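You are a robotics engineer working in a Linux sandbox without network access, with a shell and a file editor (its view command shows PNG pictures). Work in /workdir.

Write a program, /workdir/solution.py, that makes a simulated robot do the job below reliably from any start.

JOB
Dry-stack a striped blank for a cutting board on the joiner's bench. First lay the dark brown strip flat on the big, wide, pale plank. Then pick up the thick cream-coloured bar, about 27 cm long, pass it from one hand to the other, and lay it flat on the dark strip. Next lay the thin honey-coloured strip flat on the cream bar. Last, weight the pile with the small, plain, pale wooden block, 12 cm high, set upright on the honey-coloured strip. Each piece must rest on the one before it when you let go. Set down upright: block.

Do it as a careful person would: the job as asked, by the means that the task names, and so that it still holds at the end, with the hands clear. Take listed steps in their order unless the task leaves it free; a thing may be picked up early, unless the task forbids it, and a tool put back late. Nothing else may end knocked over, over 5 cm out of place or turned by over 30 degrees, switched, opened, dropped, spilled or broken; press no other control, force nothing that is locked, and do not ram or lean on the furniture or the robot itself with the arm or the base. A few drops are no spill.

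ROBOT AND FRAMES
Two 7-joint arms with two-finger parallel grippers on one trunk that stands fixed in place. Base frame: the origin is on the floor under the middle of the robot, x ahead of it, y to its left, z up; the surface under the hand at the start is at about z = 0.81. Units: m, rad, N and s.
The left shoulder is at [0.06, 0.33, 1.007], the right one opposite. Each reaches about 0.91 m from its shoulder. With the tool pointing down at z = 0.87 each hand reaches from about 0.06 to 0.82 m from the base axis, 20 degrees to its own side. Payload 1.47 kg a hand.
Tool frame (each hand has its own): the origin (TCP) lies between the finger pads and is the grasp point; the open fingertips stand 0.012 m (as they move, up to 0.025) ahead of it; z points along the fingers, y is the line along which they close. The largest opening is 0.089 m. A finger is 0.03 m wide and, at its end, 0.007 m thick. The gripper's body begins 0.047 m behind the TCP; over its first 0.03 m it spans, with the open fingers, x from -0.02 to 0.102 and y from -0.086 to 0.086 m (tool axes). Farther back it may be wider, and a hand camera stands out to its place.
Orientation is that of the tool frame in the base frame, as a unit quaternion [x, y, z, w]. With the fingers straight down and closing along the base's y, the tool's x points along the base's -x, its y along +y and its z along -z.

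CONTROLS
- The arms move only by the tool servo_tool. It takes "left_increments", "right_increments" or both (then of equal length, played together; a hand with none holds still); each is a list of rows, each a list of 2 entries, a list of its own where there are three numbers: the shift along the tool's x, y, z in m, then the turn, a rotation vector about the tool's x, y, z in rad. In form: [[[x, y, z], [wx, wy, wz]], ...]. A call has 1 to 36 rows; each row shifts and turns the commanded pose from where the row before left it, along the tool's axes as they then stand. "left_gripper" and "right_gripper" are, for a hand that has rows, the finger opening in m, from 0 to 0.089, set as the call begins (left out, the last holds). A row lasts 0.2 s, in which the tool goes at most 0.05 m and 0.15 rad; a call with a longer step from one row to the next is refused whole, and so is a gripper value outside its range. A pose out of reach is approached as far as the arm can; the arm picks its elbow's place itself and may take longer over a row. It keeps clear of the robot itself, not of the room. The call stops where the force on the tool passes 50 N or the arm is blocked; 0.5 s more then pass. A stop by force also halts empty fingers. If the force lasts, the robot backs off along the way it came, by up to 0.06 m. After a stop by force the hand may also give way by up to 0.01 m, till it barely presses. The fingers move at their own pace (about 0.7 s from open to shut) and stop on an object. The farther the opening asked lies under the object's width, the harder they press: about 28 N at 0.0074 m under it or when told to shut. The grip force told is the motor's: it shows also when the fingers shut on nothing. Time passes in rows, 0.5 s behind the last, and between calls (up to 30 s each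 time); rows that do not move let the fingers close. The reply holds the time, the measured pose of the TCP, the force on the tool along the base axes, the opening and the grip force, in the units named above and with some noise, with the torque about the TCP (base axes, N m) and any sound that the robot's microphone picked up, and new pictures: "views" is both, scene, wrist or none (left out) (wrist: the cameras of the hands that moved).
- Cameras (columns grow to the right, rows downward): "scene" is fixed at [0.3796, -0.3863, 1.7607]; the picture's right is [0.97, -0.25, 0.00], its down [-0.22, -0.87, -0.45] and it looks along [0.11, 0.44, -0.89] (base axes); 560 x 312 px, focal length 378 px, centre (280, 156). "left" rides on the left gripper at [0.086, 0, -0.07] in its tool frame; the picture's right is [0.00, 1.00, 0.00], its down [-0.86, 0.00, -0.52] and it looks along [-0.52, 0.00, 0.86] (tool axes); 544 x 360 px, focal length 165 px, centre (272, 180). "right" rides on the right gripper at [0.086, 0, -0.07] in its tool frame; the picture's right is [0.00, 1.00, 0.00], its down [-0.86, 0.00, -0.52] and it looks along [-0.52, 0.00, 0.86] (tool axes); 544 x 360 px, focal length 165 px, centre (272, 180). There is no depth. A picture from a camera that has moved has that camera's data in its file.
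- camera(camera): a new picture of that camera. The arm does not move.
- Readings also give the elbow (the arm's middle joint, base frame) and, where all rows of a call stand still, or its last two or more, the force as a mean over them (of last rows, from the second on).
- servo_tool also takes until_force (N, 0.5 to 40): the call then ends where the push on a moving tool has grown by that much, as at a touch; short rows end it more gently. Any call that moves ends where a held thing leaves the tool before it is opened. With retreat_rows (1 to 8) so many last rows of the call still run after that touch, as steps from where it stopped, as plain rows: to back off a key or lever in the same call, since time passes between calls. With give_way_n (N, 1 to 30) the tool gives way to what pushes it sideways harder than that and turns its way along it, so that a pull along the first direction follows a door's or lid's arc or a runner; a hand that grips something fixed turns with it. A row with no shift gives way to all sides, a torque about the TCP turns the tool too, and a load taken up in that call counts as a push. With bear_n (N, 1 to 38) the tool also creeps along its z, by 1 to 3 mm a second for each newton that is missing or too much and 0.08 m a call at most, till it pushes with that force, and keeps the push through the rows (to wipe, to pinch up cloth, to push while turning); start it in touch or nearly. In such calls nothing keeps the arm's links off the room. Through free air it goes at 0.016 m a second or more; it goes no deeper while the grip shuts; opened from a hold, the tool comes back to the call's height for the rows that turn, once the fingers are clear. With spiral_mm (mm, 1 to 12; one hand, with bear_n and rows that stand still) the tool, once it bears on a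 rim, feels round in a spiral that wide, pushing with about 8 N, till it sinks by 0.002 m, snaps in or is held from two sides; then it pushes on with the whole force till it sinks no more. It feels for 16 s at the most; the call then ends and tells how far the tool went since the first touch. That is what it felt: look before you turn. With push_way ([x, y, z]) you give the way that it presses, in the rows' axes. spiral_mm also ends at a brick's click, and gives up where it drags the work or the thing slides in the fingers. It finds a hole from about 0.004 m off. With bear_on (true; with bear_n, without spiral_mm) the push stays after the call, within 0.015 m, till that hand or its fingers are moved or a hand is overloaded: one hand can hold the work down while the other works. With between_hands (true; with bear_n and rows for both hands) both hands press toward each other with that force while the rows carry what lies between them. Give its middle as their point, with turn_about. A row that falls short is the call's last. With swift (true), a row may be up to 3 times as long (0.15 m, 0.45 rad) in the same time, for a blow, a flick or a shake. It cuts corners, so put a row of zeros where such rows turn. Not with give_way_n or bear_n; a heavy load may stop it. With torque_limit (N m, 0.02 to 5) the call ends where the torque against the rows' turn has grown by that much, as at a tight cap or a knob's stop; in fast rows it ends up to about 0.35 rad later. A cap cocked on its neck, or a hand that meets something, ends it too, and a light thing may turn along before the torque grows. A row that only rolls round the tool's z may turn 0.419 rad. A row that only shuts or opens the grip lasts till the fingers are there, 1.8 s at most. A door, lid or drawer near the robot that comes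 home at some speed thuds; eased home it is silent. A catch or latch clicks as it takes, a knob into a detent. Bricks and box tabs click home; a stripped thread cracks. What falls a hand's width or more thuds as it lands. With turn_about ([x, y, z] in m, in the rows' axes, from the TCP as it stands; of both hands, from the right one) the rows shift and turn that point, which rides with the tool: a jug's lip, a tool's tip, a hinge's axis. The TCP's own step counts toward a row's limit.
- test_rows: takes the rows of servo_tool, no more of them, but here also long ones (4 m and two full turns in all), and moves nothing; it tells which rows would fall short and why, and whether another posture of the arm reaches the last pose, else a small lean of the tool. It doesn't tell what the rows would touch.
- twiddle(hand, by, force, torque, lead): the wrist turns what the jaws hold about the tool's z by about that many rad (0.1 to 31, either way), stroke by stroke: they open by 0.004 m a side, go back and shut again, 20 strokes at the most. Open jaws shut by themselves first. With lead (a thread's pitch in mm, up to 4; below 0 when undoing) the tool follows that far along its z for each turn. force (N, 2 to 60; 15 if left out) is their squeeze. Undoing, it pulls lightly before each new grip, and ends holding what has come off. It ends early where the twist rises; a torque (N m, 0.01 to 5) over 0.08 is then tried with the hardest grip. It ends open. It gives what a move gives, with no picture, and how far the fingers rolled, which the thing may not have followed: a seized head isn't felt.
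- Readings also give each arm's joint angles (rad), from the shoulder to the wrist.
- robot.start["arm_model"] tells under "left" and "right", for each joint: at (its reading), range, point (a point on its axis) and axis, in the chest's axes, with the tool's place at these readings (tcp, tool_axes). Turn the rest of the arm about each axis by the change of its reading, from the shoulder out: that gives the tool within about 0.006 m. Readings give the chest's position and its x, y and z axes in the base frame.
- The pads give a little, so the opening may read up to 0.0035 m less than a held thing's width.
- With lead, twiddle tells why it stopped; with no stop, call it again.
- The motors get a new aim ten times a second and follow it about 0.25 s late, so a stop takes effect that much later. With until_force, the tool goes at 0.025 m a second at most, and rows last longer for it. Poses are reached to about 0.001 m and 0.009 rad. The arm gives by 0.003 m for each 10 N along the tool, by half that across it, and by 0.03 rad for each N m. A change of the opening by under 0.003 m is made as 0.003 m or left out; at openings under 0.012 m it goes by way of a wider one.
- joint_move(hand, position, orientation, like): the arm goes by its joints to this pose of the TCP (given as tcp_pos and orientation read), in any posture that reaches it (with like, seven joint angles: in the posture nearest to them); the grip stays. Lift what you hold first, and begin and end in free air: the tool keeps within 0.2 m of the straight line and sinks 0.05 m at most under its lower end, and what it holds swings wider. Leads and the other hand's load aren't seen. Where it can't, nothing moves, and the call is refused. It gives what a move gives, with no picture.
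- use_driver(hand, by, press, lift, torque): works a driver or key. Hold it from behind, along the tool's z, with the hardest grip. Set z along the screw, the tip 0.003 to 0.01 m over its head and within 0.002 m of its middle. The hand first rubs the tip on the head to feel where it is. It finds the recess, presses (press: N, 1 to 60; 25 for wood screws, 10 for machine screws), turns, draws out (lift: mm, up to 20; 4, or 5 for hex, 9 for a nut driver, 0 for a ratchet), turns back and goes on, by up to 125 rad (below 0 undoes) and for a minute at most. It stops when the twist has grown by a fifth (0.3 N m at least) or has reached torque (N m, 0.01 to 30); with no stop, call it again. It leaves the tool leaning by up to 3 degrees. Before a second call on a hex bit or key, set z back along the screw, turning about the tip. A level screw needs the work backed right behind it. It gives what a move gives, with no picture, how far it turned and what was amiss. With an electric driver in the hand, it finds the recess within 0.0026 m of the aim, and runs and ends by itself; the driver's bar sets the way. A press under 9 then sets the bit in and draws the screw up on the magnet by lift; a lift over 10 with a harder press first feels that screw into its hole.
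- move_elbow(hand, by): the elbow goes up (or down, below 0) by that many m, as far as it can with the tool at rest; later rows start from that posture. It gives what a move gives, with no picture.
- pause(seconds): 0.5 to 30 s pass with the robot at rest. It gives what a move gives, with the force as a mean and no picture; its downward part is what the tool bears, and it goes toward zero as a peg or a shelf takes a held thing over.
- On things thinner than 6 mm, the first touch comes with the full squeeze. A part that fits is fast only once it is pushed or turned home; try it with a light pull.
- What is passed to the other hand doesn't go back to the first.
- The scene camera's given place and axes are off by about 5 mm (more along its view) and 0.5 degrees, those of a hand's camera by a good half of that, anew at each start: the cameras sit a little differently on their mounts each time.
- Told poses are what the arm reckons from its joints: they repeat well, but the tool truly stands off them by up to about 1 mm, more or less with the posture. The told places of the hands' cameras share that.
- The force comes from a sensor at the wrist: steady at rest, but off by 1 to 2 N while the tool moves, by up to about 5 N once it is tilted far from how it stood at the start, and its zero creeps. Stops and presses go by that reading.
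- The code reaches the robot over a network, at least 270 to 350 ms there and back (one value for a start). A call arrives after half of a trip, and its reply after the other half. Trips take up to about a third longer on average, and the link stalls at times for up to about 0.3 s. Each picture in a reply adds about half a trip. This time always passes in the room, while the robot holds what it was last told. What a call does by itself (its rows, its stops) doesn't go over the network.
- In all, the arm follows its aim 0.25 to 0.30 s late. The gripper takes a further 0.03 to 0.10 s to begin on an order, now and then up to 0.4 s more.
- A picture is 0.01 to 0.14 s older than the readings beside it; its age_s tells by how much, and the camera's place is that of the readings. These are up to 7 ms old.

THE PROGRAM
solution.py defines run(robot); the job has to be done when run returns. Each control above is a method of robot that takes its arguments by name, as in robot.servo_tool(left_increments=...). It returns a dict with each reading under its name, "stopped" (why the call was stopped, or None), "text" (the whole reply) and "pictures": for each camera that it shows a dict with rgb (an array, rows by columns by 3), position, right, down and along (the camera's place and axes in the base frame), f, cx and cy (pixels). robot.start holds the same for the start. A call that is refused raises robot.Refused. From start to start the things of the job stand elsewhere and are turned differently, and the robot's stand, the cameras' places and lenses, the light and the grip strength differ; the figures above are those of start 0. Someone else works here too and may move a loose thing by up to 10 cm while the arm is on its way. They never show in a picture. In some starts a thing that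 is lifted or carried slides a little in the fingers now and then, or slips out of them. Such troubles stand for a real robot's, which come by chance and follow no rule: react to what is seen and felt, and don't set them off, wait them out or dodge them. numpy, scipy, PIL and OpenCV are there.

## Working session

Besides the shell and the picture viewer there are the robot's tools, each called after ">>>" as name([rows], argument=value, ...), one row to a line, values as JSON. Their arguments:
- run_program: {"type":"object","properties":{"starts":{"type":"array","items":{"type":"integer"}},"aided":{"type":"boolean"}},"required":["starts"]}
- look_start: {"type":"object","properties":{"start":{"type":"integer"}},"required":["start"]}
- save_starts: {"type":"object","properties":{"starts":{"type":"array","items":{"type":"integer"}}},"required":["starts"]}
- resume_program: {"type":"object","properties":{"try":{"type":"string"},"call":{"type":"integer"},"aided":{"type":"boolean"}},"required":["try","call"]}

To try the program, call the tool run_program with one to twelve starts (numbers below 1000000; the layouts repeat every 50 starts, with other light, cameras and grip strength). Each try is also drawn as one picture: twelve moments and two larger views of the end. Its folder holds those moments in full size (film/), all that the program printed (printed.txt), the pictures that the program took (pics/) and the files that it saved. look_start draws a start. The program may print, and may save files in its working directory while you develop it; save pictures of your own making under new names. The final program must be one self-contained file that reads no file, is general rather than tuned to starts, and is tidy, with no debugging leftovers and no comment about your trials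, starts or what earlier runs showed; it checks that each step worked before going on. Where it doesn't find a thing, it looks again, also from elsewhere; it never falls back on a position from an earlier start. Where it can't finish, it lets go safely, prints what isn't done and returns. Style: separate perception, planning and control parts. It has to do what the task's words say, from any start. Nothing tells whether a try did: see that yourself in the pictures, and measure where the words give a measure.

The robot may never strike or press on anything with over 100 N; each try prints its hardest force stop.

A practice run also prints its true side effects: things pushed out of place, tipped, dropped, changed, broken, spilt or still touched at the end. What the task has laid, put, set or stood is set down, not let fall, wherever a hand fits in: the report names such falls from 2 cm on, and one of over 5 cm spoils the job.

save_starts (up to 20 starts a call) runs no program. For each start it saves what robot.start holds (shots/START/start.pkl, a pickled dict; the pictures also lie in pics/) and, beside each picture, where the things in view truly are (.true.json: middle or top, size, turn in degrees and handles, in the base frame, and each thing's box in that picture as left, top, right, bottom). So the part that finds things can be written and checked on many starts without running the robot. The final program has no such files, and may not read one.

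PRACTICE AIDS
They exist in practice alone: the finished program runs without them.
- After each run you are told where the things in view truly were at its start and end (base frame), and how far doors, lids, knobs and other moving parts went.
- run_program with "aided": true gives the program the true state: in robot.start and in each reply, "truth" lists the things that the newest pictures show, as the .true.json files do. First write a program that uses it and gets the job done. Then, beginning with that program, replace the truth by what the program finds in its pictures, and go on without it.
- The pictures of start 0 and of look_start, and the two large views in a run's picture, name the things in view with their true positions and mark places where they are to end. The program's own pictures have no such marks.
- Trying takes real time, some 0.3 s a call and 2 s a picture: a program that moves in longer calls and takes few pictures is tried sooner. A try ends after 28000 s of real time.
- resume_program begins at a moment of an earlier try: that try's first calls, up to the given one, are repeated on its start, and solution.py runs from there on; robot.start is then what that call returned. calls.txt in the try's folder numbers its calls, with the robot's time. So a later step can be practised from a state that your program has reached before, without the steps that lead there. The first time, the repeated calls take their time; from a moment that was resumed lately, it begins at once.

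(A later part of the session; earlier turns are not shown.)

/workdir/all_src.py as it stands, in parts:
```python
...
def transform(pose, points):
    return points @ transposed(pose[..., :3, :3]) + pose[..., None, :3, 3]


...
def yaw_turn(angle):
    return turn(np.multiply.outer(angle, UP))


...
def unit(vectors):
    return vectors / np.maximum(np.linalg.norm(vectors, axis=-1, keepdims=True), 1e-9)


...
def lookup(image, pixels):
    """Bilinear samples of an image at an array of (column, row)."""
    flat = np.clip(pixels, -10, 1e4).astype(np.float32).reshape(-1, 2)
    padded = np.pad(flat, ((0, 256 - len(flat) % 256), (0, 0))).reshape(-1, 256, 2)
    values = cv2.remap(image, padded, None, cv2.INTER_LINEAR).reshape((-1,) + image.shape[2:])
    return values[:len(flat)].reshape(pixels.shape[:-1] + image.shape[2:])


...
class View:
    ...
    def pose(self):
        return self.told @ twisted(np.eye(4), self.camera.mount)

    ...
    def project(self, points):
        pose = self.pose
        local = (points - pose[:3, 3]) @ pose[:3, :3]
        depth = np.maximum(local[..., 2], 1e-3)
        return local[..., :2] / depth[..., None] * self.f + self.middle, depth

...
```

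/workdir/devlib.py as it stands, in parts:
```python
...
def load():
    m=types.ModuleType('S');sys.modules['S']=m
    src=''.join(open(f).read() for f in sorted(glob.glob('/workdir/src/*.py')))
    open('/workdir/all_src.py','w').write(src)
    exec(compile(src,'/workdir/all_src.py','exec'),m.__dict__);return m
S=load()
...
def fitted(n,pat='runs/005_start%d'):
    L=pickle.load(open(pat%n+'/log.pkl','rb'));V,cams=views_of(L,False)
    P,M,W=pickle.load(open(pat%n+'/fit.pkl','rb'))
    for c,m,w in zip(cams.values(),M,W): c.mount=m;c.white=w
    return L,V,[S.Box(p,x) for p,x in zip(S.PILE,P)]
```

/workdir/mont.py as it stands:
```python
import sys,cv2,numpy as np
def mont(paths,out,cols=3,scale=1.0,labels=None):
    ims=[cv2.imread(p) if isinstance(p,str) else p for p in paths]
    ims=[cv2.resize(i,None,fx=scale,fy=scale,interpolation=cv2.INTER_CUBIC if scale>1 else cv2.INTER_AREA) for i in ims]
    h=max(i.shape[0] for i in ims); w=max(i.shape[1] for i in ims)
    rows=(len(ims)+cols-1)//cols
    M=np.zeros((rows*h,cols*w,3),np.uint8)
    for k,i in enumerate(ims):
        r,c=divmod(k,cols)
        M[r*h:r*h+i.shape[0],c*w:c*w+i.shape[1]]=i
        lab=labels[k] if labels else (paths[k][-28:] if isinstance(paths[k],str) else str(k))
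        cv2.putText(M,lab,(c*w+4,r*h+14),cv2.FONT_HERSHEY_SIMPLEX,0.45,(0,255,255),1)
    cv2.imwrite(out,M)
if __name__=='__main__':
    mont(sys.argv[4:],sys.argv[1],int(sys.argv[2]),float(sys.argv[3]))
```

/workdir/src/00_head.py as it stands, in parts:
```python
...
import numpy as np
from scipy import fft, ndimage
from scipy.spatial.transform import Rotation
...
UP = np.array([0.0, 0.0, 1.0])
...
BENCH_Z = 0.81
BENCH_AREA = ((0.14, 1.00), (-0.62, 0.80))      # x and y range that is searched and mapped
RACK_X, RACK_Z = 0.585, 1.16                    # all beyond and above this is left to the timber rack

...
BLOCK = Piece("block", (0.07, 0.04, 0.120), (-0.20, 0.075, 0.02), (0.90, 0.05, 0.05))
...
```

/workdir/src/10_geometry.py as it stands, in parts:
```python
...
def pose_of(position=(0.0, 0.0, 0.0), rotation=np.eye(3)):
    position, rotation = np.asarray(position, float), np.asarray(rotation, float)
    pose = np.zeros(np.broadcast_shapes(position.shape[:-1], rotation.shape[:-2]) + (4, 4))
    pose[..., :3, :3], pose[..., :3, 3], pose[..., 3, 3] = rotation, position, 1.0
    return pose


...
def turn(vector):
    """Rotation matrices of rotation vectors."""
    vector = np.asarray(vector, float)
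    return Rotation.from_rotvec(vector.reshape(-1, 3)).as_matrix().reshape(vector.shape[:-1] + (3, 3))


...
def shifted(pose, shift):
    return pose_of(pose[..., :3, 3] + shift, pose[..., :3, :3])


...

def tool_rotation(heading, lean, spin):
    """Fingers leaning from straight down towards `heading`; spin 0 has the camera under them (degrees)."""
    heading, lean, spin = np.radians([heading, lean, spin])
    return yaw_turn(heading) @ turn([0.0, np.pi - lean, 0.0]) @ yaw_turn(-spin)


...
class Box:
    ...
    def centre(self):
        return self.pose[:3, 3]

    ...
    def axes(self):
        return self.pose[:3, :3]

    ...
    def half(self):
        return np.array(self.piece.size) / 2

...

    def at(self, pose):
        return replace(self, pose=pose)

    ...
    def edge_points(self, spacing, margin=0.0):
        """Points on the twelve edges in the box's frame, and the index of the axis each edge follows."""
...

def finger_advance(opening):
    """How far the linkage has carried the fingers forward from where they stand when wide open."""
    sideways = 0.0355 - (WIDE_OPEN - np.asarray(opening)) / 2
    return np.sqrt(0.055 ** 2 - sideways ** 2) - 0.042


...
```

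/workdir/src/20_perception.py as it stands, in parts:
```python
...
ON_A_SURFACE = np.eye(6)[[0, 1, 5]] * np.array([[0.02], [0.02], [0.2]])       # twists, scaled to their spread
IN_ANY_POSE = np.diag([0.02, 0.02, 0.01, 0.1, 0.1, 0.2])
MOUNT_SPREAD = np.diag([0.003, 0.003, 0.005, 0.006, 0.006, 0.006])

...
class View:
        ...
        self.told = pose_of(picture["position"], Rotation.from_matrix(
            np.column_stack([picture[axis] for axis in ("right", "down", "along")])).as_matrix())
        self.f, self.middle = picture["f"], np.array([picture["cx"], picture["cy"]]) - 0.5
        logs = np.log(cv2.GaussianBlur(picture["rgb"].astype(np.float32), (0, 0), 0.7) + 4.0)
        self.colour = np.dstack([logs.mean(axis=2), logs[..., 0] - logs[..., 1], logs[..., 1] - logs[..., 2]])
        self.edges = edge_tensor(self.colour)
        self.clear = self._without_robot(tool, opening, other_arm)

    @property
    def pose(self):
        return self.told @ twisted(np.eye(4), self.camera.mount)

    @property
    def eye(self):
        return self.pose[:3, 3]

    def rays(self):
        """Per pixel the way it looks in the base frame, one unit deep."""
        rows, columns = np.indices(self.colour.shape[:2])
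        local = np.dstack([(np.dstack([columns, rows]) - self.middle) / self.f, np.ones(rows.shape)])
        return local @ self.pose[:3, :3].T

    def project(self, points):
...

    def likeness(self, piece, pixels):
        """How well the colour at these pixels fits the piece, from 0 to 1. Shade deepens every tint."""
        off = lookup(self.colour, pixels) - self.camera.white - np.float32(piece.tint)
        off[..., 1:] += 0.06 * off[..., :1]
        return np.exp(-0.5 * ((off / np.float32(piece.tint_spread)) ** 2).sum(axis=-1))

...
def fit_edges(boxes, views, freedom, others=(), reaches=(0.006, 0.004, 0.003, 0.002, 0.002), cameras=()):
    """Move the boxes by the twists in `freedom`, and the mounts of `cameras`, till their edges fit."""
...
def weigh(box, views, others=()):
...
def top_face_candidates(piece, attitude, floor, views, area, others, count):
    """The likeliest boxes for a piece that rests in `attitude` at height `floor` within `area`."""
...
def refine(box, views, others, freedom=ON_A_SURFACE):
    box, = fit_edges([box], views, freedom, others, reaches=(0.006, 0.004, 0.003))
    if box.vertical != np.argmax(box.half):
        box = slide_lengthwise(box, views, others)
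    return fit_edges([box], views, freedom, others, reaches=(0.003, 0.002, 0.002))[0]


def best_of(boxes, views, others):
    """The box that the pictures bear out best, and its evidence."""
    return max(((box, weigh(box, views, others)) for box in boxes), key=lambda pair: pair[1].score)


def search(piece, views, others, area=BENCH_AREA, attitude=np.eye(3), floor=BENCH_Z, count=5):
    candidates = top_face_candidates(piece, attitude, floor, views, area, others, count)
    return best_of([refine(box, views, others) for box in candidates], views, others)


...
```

View /workdir/v/a.png

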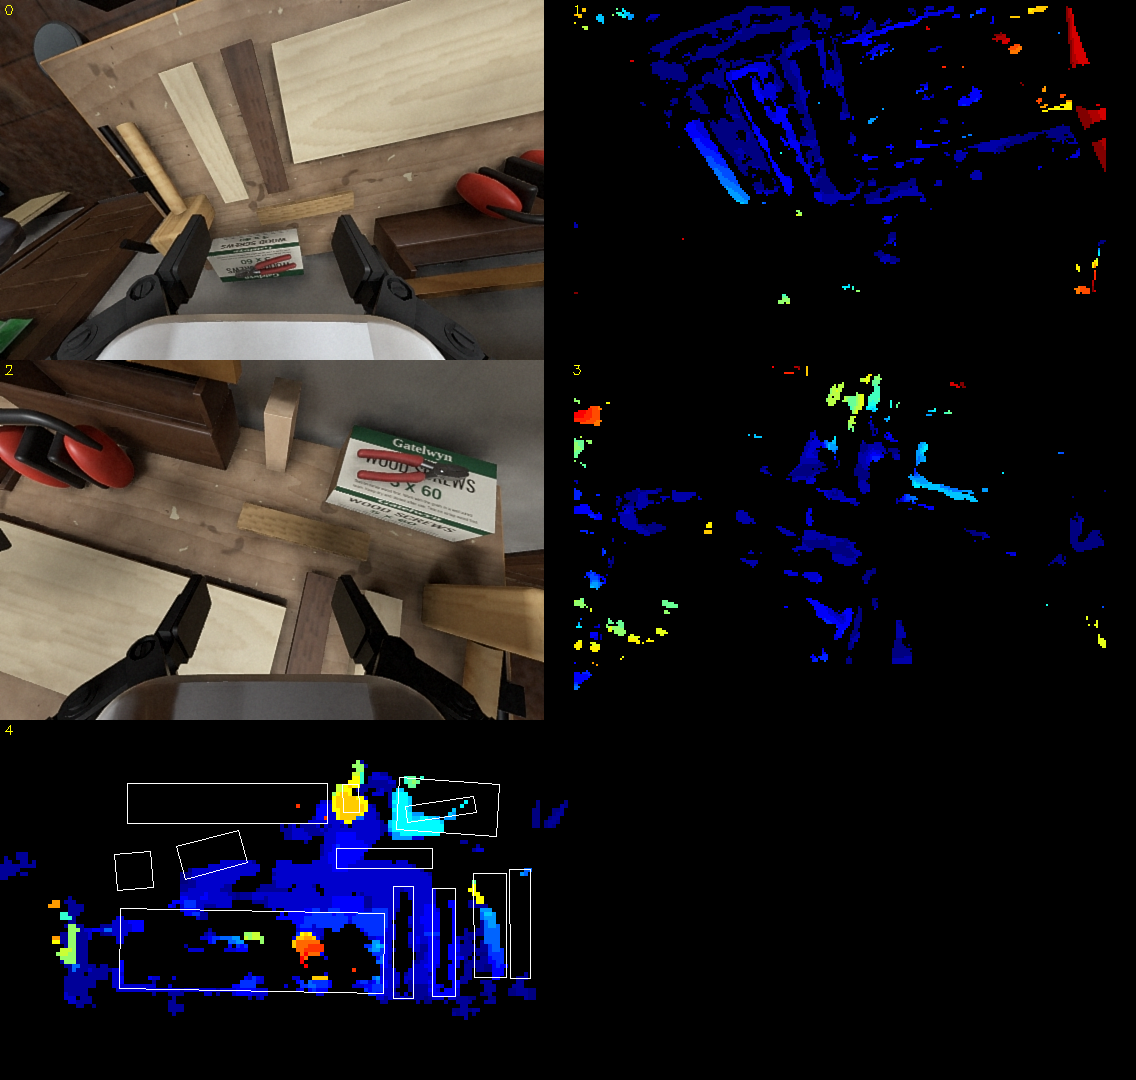

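```bash
cd /workdir && uptime && ps aux --sort=-%cpu | head -5 && cat > t_st.py <<'E'
from devlib import *
from mont import mont
from scipy import ndimage
import time
BZ=S.BENCH_Z
def homography(v,z):
    P=v.pose;m=(v.middle-0.5)/2;K=np.array([[v.f/2,0,m[0]],[0,v.f/2,m[1]],[0,0,1]])
    return K@P[:3,:3].T@np.column_stack([[1,0,0],[0,1,0],np.array([0,0,z])-P[:3,3]])
def sgm(C,p1,p2):
    tot=np.zeros_like(C)
    for ax in (0,1):
        A=np.ascontiguousarray(np.moveaxis(C,ax,0));A=np.concatenate([A,A[::-1]],1)
        for i in range(1,len(A)):
            prev=A[i-1]-A[i-1].min(-1,keepdims=True)
            near=cv2.erode(prev,np.ones((1,3),np.uint8))+p1
            A[i]+=np.minimum(np.minimum(prev,near),p2)
        n=A.shape[1]//2
        tot+=np.moveaxis(A[:,:n]+A[::-1,n:],0,ax)
    return tot
def heights(v,partners,levels):
    h,w=v.tex.shape[:2]
    costs=[]
    for z in levels:
        Hi=np.linalg.inv(homography(v,z));tot=0;n=0
        for p in partners:
            H=homography(p,z)@Hi
            im=cv2.warpPerspective(p.tex,H,(w,h),flags=cv2.INTER_LINEAR|cv2.WARP_INVERSE_MAP)
            ok=np.float32(im[...,3]*v.tex[...,3]>.99)
            d=im-v.tex
            d=cv2.transform(np.abs(d-0.8*cv2.blur(d,(5,5))),np.float32([[1,2,2,0]]))
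            tot=tot+np.minimum(d/v.contrast,1.0)*ok;n=n+ok
        costs.append((cv2.blur(tot,(3,3))+0.5*0.2)/(cv2.blur(n,(3,3))+0.2))
    C=np.dstack(costs)
    A=sgm(C,0.15,1.5);k=A.argmin(2)
    away=np.abs(levels-levels[k][...,None])>0.04
    return levels[k],A.min(2),np.where(away,A,99).min(2)
T=[]
for n in map(int,sys.argv[1:]):
    L,V,B=fitted(n);t0=time.time()
    for v in V:
        v.tex=cv2.resize(np.dstack([v.colour,v.clear]),None,fx=.5,fy=.5,interpolation=cv2.INTER_AREA)
        v.contrast=cv2.blur(cv2.transform(np.abs(v.tex-cv2.blur(v.tex,(5,5))),np.float32([[1,2,2,0]])),(5,5))+0.04
    levels=np.arange(BZ-0.008,BZ+0.21,0.008)
    step=0.01;lo=np.array([0.14,-0.62,BZ+0.03]);shape=(86,142,17)
    G=lo+step*(np.moveaxis(np.indices(shape),0,-1)+.5)
    occ=np.zeros(shape);free=np.zeros(shape)
    for i,v in enumerate(V):
        partners=[p for p in V if p is not v and p.camera is v.camera and p.pose[:3,2]@v.pose[:3,2]>0.9]
        z,b,s=heights(v,partners,levels)
        rays=S.unit(v.rays()[::2,::2])
        good=(s-b>0.6)&(v.tex[...,3]>.99)&(rays[...,2]<-0.2)
        if i in (5,11,10) and len(sys.argv)==2:
            T+=[v.rgb[...,::-1].copy(),cv2.resize(cv2.applyColorMap(np.uint8(np.clip((z-BZ)/0.2*255,0,255)),cv2.COLORMAP_JET)*good[...,None].astype(np.uint8),None,fx=2,fy=2,interpolation=cv2.INTER_NEAREST)]
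        px,dep=v.project(G);m=S.lookup(np.float32(np.dstack([z*good,good])),(px-.5)/2)
        ok=m[...,1]>.99;above=G[...,2]-m[...,0]
        free+=ok&(above>0.012);occ+=ok&(above<=0.005)&(above>-0.025)
    print(time.time()-t0)
    o=(occ>=2)&(occ>=free*0.7)
    Hm=(o*G[...,2]).max(2)
    im=cv2.applyColorMap(np.uint8(np.clip((Hm-BZ)/0.2*255,0,255)),cv2.COLORMAP_JET)*(Hm>0)[...,None].astype(np.uint8)
    im=cv2.resize(im,None,fx=4,fy=4,interpolation=cv2.INTER_NEAREST)
    seen={t['name']:t for _,r in L for t in r['truth']}
    for t in seen.values():
        if 'size' not in t or t['centre'][2]>1.1 or t['centre'][2]<0.8: continue
        c=np.array([[a*t['size'][0]/2,b*t['size'][1]/2,0] for a,b in ((-1,-1),(-1,1),(1,1),(1,-1))])@S.yaw_turn(np.radians(t['yaw'])).T+t['centre']
        cv2.polylines(im,[np.int32((c-lo)[:,[1,0]]/step*4)],True,(255,255,255),1)
    T.append(np.ascontiguousarray(im[::-1,::-1]))
mont(T,'v/a.png',2 if len(sys.argv)==2 else 3,1 if len(sys.argv)>2 else 0.8)
E
python3 t_st.py 30
```

```text
 21:29:40 up  1:20,  0 users,  load average: 0.32, 0.62, 0.61
USER       PID %CPU %MEM    VSZ   RSS TTY      STAT START   TIME COMMAND
root      2114  0.2  0.0      0     0 ?        I    21:24   0:00 [kdamond.0]
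root         1  0.1  0.2  61796 11084 ?        S<Ll 20:08   0:09 /process_api --firecracker-init --addr 0.0.0.0:2024 --max-ws-buffer-size 32768 --block-local-connections --log-vsock-port 5002 --control-vsock-port 5001 --listen-vsock-port 2024 --tcp-readiness-only --auth-required
root        43  0.0  0.0      0     0 ?        SN   20:08   0:04 [khugepaged]
6.42611026763916
```

View /workdir/v/a.png

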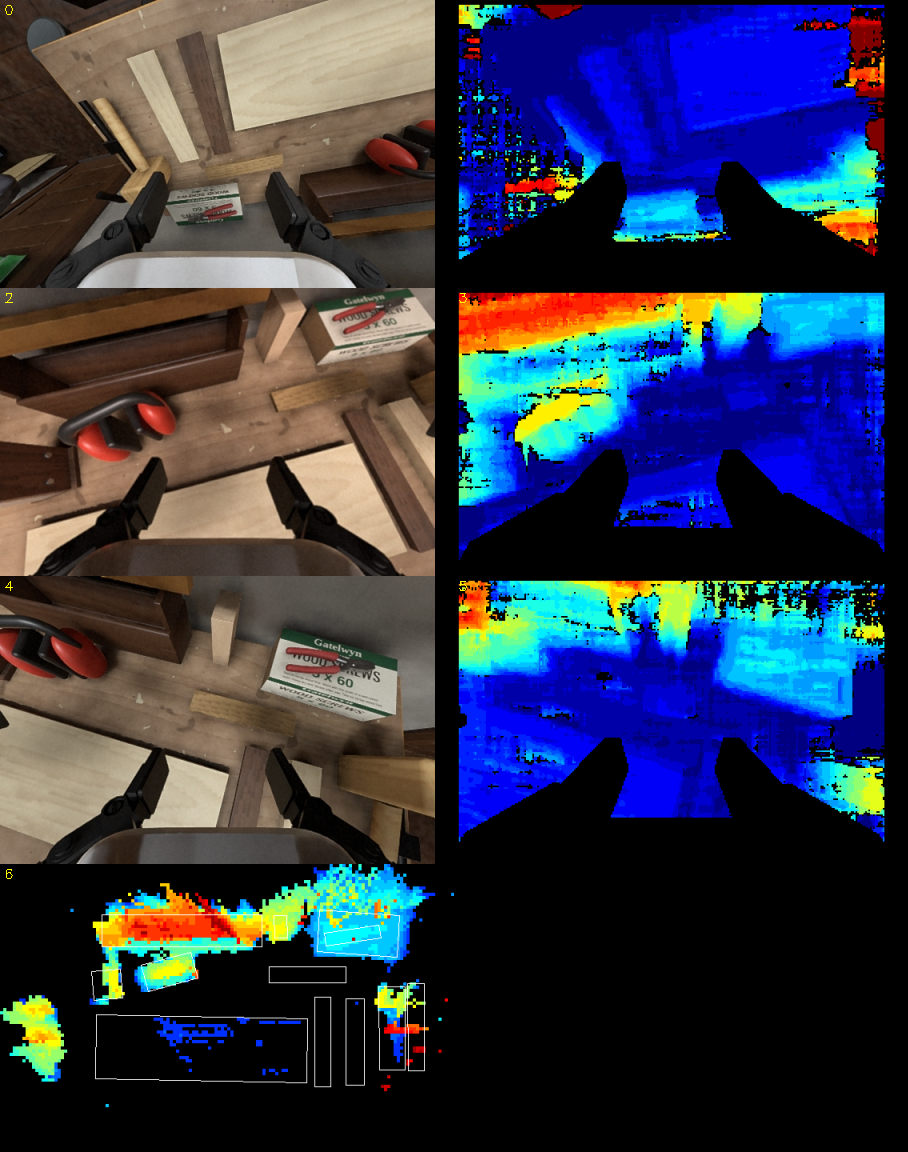

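```bash
cd /workdir && python3 t_st.py 0 5 15 21 25 27 28 38 2 >/dev/null
```

```text
(no output)
```

View /workdir/v/a.png

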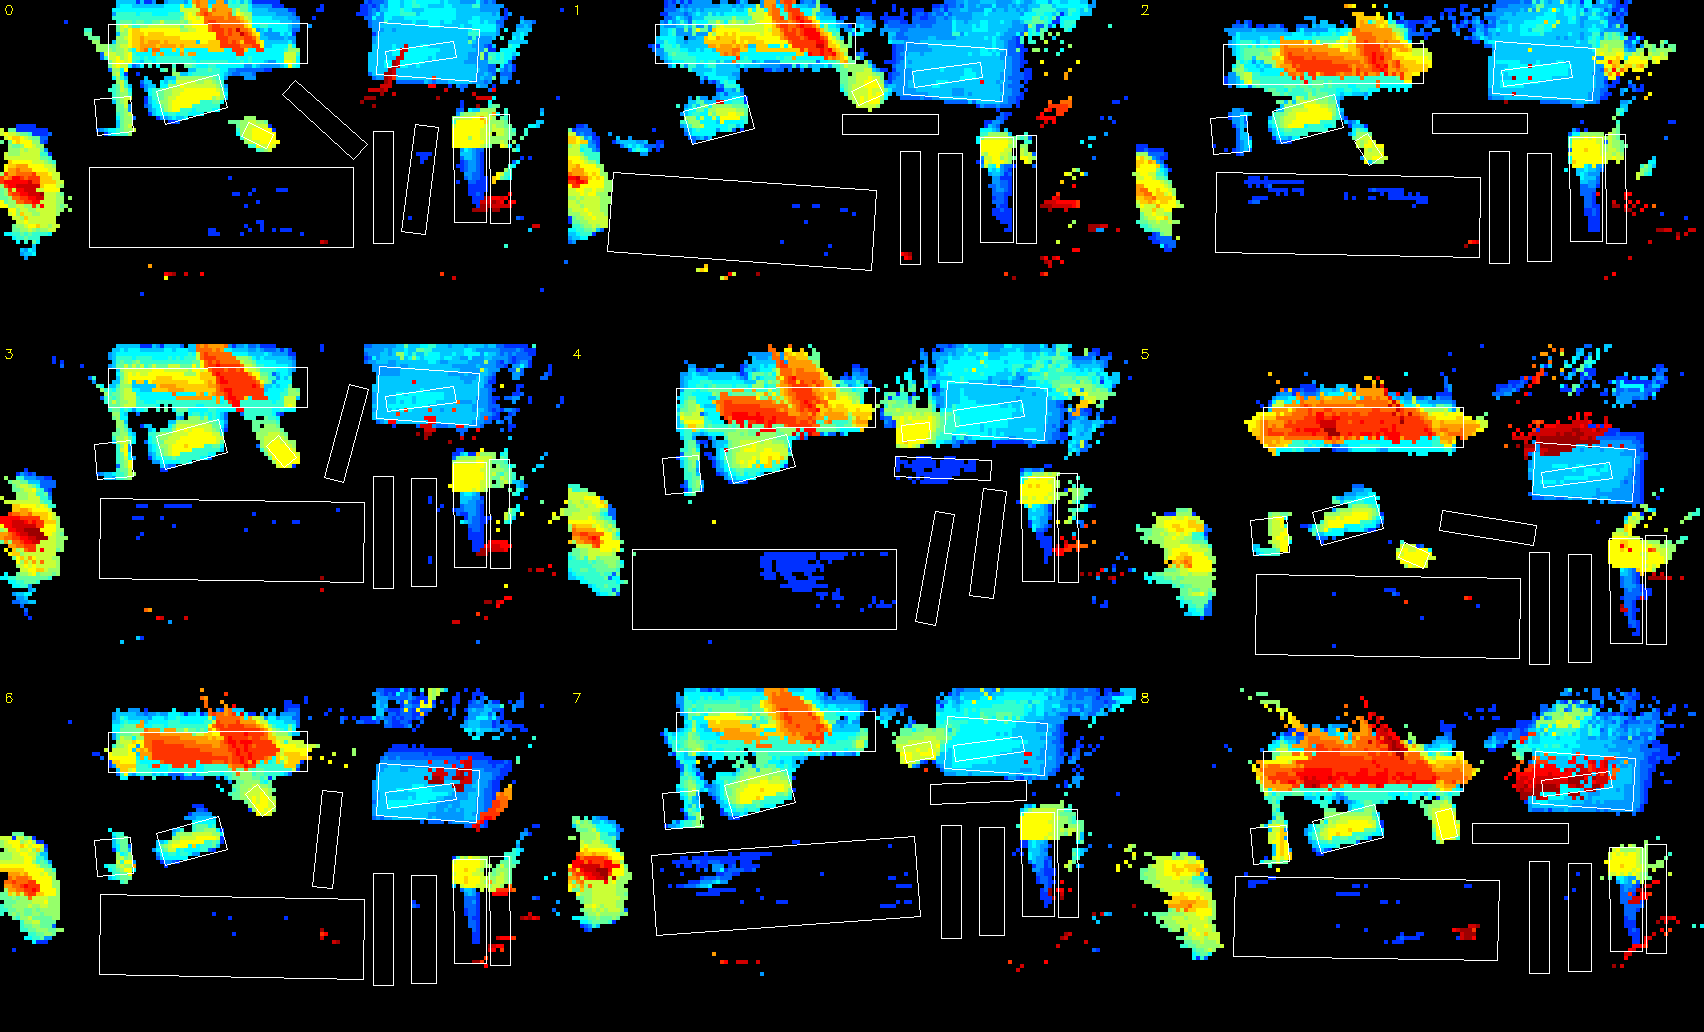

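```bash
cd /workdir && python3 - <<'E'
import pickle,glob,json,numpy as np
rows=[]
for n in range(40):
    T={}
    for f in glob.glob(f'shots/{n}/pics/*.true.json')+glob.glob(f'shots/{n}/*.true.json'):
        d=json.load(open(f)); d=d if isinstance(d,list) else d.get('things',d)
        for t in d: T[t['name']]=t
    if n==0: print({k:(np.round(v.get('centre',v.get('top')),2).tolist(),np.round(v['size'],2).tolist()) for k,v in T.items() if 'size' in v})
    o=T.get('oak strip');b=T.get('beech block')
    rows.append('%d oak %s blk %s'%(n,o and (round(o['centre'][0],2),round(o['centre'][1],2),round(o['yaw'])),b and (round(b['centre'][0],2),round(b['centre'][1],2),round(b['yaw']))))
print('; '.join(rows))
E
```

```text
{'walnut strip': ([0.53, -0.16, 0.82], [0.28, 0.05, 0.01]), 'maple plank': ([0.48, 0.25, 0.82], [0.66, 0.2, 0.02]), 'maple offcut': ([0.55, -0.25, 0.82], [0.27, 0.06, 0.02]), 'oak strip': ([0.7, -0.01, 0.82], [0.24, 0.05, 0.01]), 'beech block': ([0.66, 0.16, 0.87], [0.04, 0.07, 0.12]), 'joiner mallet': ([0.57, -0.38, 0.88], [0.08, 0.26, 0.13])}
0 oak (0.7, -0.01, -132) blk (0.66, 0.16, 155); 1 oak (0.68, -0.08, 91) blk (0.73, 0.11, 25); 2 oak (0.64, -0.16, -90) blk (0.66, 0.02, -76); 3 oak (0.69, -0.03, 0) blk (0.68, 0.1, -133); 4 oak (0.64, -0.16, -90) blk (0.63, 0.11, -145); 5 oak (0.69, -0.01, -90) blk (0.77, 0.05, 25); 6 oak (0.76, -0.03, -2) blk (0.65, 0.16, 102); 7 oak (0.69, 0.04, 122) blk (0.56, 0.11, -26); 8 oak (0.6, 0.07, 93) blk (0.75, 0.04, -14); 9 oak (0.71, -0.07, 5) blk (0.67, 0.09, 61); 10 oak (0.64, -0.05, -19) blk (0.74, 0.1, -179); 11 oak (0.64, -0.05, -90) blk (0.71, -0.01, 172); 12 oak (0.64, 0.0, -90) blk (0.63, 0.17, -84); 13 oak (0.62, -0.02, 0) blk (0.64, 0.1, -167); 14 oak (0.7, -0.11, -90) blk (0.67, 0.08, 10); 15 oak (0.69, -0.06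, -90) blk (0.63, 0.22, -58); 16 oak (0.75, -0.07, 17) blk (0.66, 0.11, -50); 17 oak (0.64, -0.09, -90) blk (0.59, 0.12, -131); 18 oak (0.65, -0.0, 129) blk (0.66, 0.16, -147); 19 oak (0.64, -0.07, -90) blk (0.61, 0.1, -89); 20 oak (0.73, 0.04, 93) blk (0.63, 0.02, 109); 21 oak (0.78, -0.07, -15) blk (0.73, 0.1, 130); 22 oak (0.64, 0.03, -92) blk (0.72, 0.1, 28); 23 oak (0.67, -0.02, -178) blk (0.65, 0.12, 178); 24 oak (0.69, -0.05, 175) blk (0.71, 0.06, -138); 25 oak (0.69, -0.14, -92) blk (0.78, -0.07, 5); 26 oak (0.84, -0.07, 179) blk (0.75, 0.06, -177); 27 oak (0.54, -0.08, -99) blk (0.47, 0.1, -22); 28 oak (0.62, -0.02, -6) blk (0.72, 0.15, 129); 29 oak (0.68, -0.07, 0) blk (0.63, 0.14, 134); 30 oak (0.65, -0.16, -90) blk (0.8, -0.08, -89); 31 oak (0.73, -0.11, -90) blk (0.76, 0.14, 154); 32 oak (0.59, -0.11, 90) blk (0.69, 0.05, 156); 33 oak (0.65, -0.21, -87) blk (0.67, 0.1, -36); 34 oak (0.64, -0.04, -90) blk (0.69, 0.16, 99); 35 oak (0.69, -0.09, -90) blk (0.76, 0.12, 170); 36 oak (0.66, -0.18, -82) blk (0.7, 0.07, -142); 37 oak (0.69, -0.06, -90) blk (0.63, 0.17, -18); 38 oak (0.74, -0.23, 92) blk (0.84, -0.08, -169); 39 oak (0.64, -0.05, -90) blk (0.73, 0.09, -163)
```

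```bash
cd /workdir && cat > src/25_scene.py <<'E'
def settled(box, others):
    """The box as it would come to rest, at its place and heading, on the bench and on the others."""
    order = [axis for axis in range(3) if axis != box.vertical]
    level = turn(swing_between(box.axes[:, box.vertical] * np.sign(box.axes[2, box.vertical]), UP)) @ box.axes
    spans = [np.linspace(-1, 1, int(box.half[axis] / 0.002)) * (box.half[axis] - 0.003) for axis in order]
    under = np.array(list(product(*spans))) @ level.T[order]
    floor = np.full(len(under), BENCH_Z)
    for other in others:
        if other.top < box.bottom + 0.05:
            at_its_height = (box.centre + under) * (1, 1, 0) + other.centre[2] * UP
            floor = np.where(other.distance(at_its_height) < 0, np.maximum(floor, other.top), floor)
    plane = optimize.linprog(UP, A_ub=-(under + UP), b_ub=-floor, bounds=(None, None)).x
    normal = unit(np.append(-plane[:2], 1.0))
    height = plane[2] + box.half[box.vertical] / normal[2]
    return box.at(pose_of((*box.centre[:2], height), turn(swing_between(UP, normal)) @ level))


def relocate(box, views, others, radius=0.13):
    """Find a box again where it was, or pushed some way over the same surface."""
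    reach = radius + np.hypot(*np.sort(box.half)[1:])
    area = [(middle - reach, middle + reach) for middle in box.centre[:2]]
    stayed = refine(box, views, others)
    level = turn(swing_between(box.axes[:, box.vertical] * np.sign(box.axes[2, box.vertical]), UP)) @ box.axes
    attitude = np.round(yaw_turn(-heading_of(box)) @ level)
    moved, evidence = search(box.piece, views, others, area, attitude, box.bottom, count=3)
    if evidence.score > 1.15 * weigh(stayed, views, others).score and gap_between(moved, box) < radius + 0.02:
        return moved, evidence
    return stayed, weigh(stayed, views, others)


def find_fallen(piece, views, others):
    """Search the whole bench for a piece that may have toppled or may lie on the others."""
    attitudes = [np.eye(3), *turn(np.pi / 2 * np.eye(3)[:2])] if piece is BLOCK else [np.eye(3)]
    floors = np.arange(BENCH_Z, max(box.top for box in others if box.piece is not BLOCK) + 0.01, 0.018)
    options = []
    for attitude, floor in product(attitudes, floors):
        for box in top_face_candidates(piece, attitude, floor, views, BENCH_AREA, others, 2):
            box, = fit_edges([settled(box, others)], views, ON_A_SURFACE, others, (0.012, 0.009, 0.006))
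            options.append(settled(refine(settled(box, others), views, others), others))
    return best_of(options, views, others)


def smoothed_costs(costs, small_step=0.15, jump=1.5):
    """Semi-global matching: add to each cost that of the best profile leading to it from four sides."""
    total = np.zeros_like(costs)
    for axis in (0, 1):
        lines = np.moveaxis(costs, axis, 0)
        count = lines.shape[1]
        lines = np.concatenate([lines, lines[::-1]], axis=1)
        for k in range(1, len(lines)):
            before = lines[k - 1] - lines[k - 1].min(axis=-1, keepdims=True)
            stepped = cv2.erode(before, np.ones((1, 3), np.uint8)) + small_step
            lines[k] += np.minimum(np.minimum(before, stepped), jump)
        total += np.moveaxis(lines[:, :count] + lines[::-1, count:], 0, axis)
    return total


def stereo_heights(view, partners):
    """At half resolution, the height of what each pixel shows, and whether that is sure."""
    def halved(source):
        return cv2.resize(np.dstack([source.colour, source.clear]), None, fx=0.5, fy=0.5, interpolation=cv2.INTER_AREA)

    def plane_to_picture(source, height):
        lens = np.column_stack([np.eye(3, 2) * source.f / 2, np.append(source.middle / 2 - 0.25, 1.0)])
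        return lens @ source.pose[:3, :3].T @ np.column_stack([np.eye(3, 2), height * UP - source.eye])

    def detail(image, local_share=1.0):
        return cv2.transform(np.abs(image - local_share * cv2.blur(image, (5, 5))), np.float32([[1, 2, 2, 0]]))

    own, theirs = halved(view), [halved(partner) for partner in partners]
    contrast = cv2.blur(detail(own), (5, 5)) + 0.04
    levels, costs = BENCH_Z + np.arange(-0.008, 0.21, 0.008), []
    for level in levels:
        total = looks = np.zeros_like(contrast)
        for partner, image in zip(partners, theirs):
            warp = plane_to_picture(view, level) @ np.linalg.inv(plane_to_picture(partner, level))
            warped = cv2.warpPerspective(image, warp, own.shape[1::-1])
            shown = warped[..., 3] * own[..., 3] > 0.99
            total, looks = total + shown * np.minimum(detail(warped - own, 0.8) / contrast, 1.0), looks + shown
        costs.append((cv2.blur(total, (3, 3)) + 0.1) / (cv2.blur(looks, (3, 3)) + 0.2))
    costs = smoothed_costs(np.dstack(costs))
    heights = levels[costs.argmin(axis=2)]
    rival = np.where(np.abs(levels - heights[..., None]) > 0.04, costs, np.inf).min(axis=2)
    downward = unit(view.rays()[::2, ::2])[..., 2] < -0.2
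    return heights, (rival - costs.min(axis=2) > 0.6) & (own[..., 3] > 0.99) & downward


class Clutter:
    """All that stands on the bench besides the pieces, as a height map with its distance field."""

    STEP = 0.01
    CORNER = np.array([BENCH_AREA[0][0], BENCH_AREA[1][0], BENCH_Z])
    SHAPE = (*(round((high - low) / 0.01) for low, high in BENCH_AREA), 36)

    def __init__(self, heights):
        self.heights = np.broadcast_to(heights, self.SHAPE[:2])
        solid = self.cells()[..., 2] < self.heights[..., None]
        depth = ndimage.distance_transform_edt(solid)
        self.field = self.STEP * np.where(solid, 0.5 - depth, ndimage.distance_transform_edt(~solid) - 0.5)

    @classmethod
    def cells(cls):
        return cls.CORNER + cls.STEP * (np.moveaxis(np.indices(cls.SHAPE), 0, -1) + 0.5)

    @classmethod
    def seen_in(cls, views, boxes):
        """A cell is filled where the views that put a surface there outvote those that see through it."""
        cells = cls.cells()[:, :, 3:18]
        filled, empty = np.zeros((2, *cells.shape[:3]))
        for view in views:
            partners = [other for other in views if other is not view and other.camera is view.camera
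                        and other.pose[:3, 2] @ view.pose[:3, 2] > 0.9]
            if not partners:
                continue
            heights, sure = stereo_heights(view, partners)
            sure &= ~view.covered_by(boxes)[::2, ::2]
            height, voting = np.moveaxis(lookup(np.float32(np.dstack([heights, sure])), view.project(cells)[0] / 2), -1, 0)
            above = np.where(voting > 0.99, cells[..., 2] - height, -1.0)
            empty += above > 0.012
            filled += (above < 0.005) & (above > -0.025)
        lumps, count = ndimage.label((filled >= 2) & (filled >= 0.7 * empty))
        standing = np.bincount(lumps[:, :, :7].ravel(), minlength=count + 1) >= 12
        heights = (standing[lumps] * (lumps > 0) * (cells[..., 2] + cls.STEP / 2)).max(axis=2)
        farthest = max(transform(box.pose, box.edge_points(1.0)[0])[:, 0].max() for box in boxes)
        heights[cells[:, 0, 0, 0] > min(max(WALL_X, farthest + 0.02), BENCH_AREA[0][1] - cls.STEP)] = RACK_Z
        return cls(heights)

    def distance(self, points):
        index = np.clip((points - self.CORNER) / self.STEP, 0, np.subtract(self.SHAPE, 1)).astype(int)
        return self.field[index[..., 0], index[..., 1], index[..., 2]]


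E
python3 - <<'E'
s=open('src/10_geometry.py').read()
s=s.replace('''def tool_rotation(''','''def swing_between(first, last):
    """Rotation vectors of the shortest turns that take unit vectors onto others."""
    normal = np.cross(first, last)
    angle = np.arctan2(np.linalg.norm(normal, axis=-1), np.sum(first * last, axis=-1))
    return unit(normal) * angle[..., None]


def backed(pose, distance):
    """A tool pose drawn back along its fingers."""
    return shifted(pose, -distance * pose[..., :3, 2])


def tool_rotation(''')
s=s.replace('''    def at(self, pose):''','''    @property
    def level_axes(self):
        """The axes as they would stand with the box lying evenly on its lowest face."""
        upward = self.axes[:, self.vertical] * np.sign(self.axes[2, self.vertical])
        return turn(swing_between(upward, UP)) @ self.axes

    def at(self, pose):''')
s=s.replace('''def finger_advance(''','''def gap_between(first, second):
    """How far a box has moved: the mean way from each of its corners to the nearest of the other's."""
    ours, theirs = (transform(box.pose, box.edge_points(1.0)[0][:8]) for box in (first, second))
    return np.linalg.norm(ours[:, None] - theirs, axis=2).min(axis=1).mean()


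def finger_advance(''')
open('src/10_geometry.py','w').write(s)
s=open('src/25_scene.py').read()
s=s.replace('''    level = turn(swing_between(box.axes[:, box.vertical] * np.sign(box.axes[2, box.vertical]), UP)) @ box.axes
    spans''','''    level = box.level_axes
    spans''')
s=s.replace('''    level = turn(swing_between(box.axes[:, box.vertical] * np.sign(box.axes[2, box.vertical]), UP)) @ box.axes
    attitude = np.round(yaw_turn(-heading_of(box)) @ level)
    moved, evidence = search(box.piece, views, others, area, attitude, box.bottom, count=3)
''','''    moved, evidence = search(box.piece, views, others, area, ATTITUDES[box.vertical], box.bottom, count=3)
''')
s=s.replace('''    attitudes = [np.eye(3), *turn(np.pi / 2 * np.eye(3)[:2])] if piece is BLOCK else [np.eye(3)]''','''    attitudes = ATTITUDES if piece is BLOCK else ATTITUDES[2:]''')
open('src/25_scene.py','w').write(s)
s=open('src/20_perception.py').read()
s=s.replace('''IN_ANY_POSE = np.diag([0.02, 0.02, 0.01, 0.1, 0.1, 0.2])
''','''IN_THE_JAWS = np.diag([0.02, 0.002, 0.01, 0.02, 0.15, 0.02])                  # in the tool's axes
ATTITUDES = turn(np.pi / 2 * np.array([[0, -1, 0], [1, 0, 0], [0, 0, 0]]))    # with the first, second, third size up
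''')
s=s.replace('''    def likeness(self''','''    def covered_by(self, boxes):
        """Which pixels show one of the boxes or lie just beside it."""
        covered = np.zeros(self.clear.shape, np.uint8)
        for box in boxes:
            pixels, depth = self.project(transform(box.pose, box.edge_points(0.02)[0]))
            if (depth > 0.02).any():
                cv2.fillConvexPoly(covered, cv2.convexHull(np.int32(pixels[depth > 0.02])), 1)
        return cv2.dilate(covered, np.ones((11, 11), np.uint8)) > 0

    def likeness(self''')
open('src/20_perception.py','w').write(s)
s=open('src/00_head.py').read()
s=s.replace('from scipy import fft, ndimage','from scipy import fft, ndimage, optimize')
s=s.replace('''RACK_X, RACK_Z''','''WALL_X = 0.85                                   # the wall is at least this far, and behind every piece
RACK_X, RACK_Z''')
open('src/00_head.py','w').write(s)
E
cat > t_cl.py <<'E'
from devlib import *
from mont import mont
import time
T=[]
for n in map(int,sys.argv[1:]):
    L,V,B=fitted(n);t0=time.time()
    C=S.Clutter.seen_in(V,B);print(n,time.time()-t0)
    pickle.dump(C.heights,open(f'runs/005_start{n}/clutter.pkl','wb'))
    T.append(draw_map(C.heights,{t['name']:t for _,r in L for t in r['truth']}.values(),3))
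mont(T,'v/a.png',4,1,labels=sys.argv[1:])
E
cat >> devlib.py <<'E'
def draw_map(Hm,things,k=4):
    im=cv2.applyColorMap(np.uint8(np.clip((Hm-S.BENCH_Z)/0.2*255,0,255)),cv2.COLORMAP_JET)*(Hm>0)[...,None].astype(np.uint8)
    im=cv2.resize(im,None,fx=k,fy=k,interpolation=cv2.INTER_NEAREST)
    for t in things:
        if 'size' not in t or t['centre'][2]>1.1 or t['centre'][2]<0.8: continue
        c=np.array([[a*t['size'][0]/2,b*t['size'][1]/2,0] for a,b in ((-1,-1),(-1,1),(1,1),(1,-1))])@S.yaw_turn(np.radians(t['yaw'])).T+t['centre']
        cv2.polylines(im,[np.int32((c-S.Clutter.CORNER)[:,[1,0]]/0.01*k)],True,(255,255,255),1)
    return np.ascontiguousarray(im[::-1,::-1])
E
python3 t_cl.py 0 2 5 7 10 15 21 25 27 28 30 38
```

```text
0 7.423017740249634
2 6.070353984832764
5 6.041189908981323
7 5.983510971069336
10 6.346866607666016
15 6.9062018394470215
21 6.568522930145264
25 7.029731750488281
27 7.882502317428589
28 6.721450567245483
30 6.910722970962524
38 7.378190040588379
```

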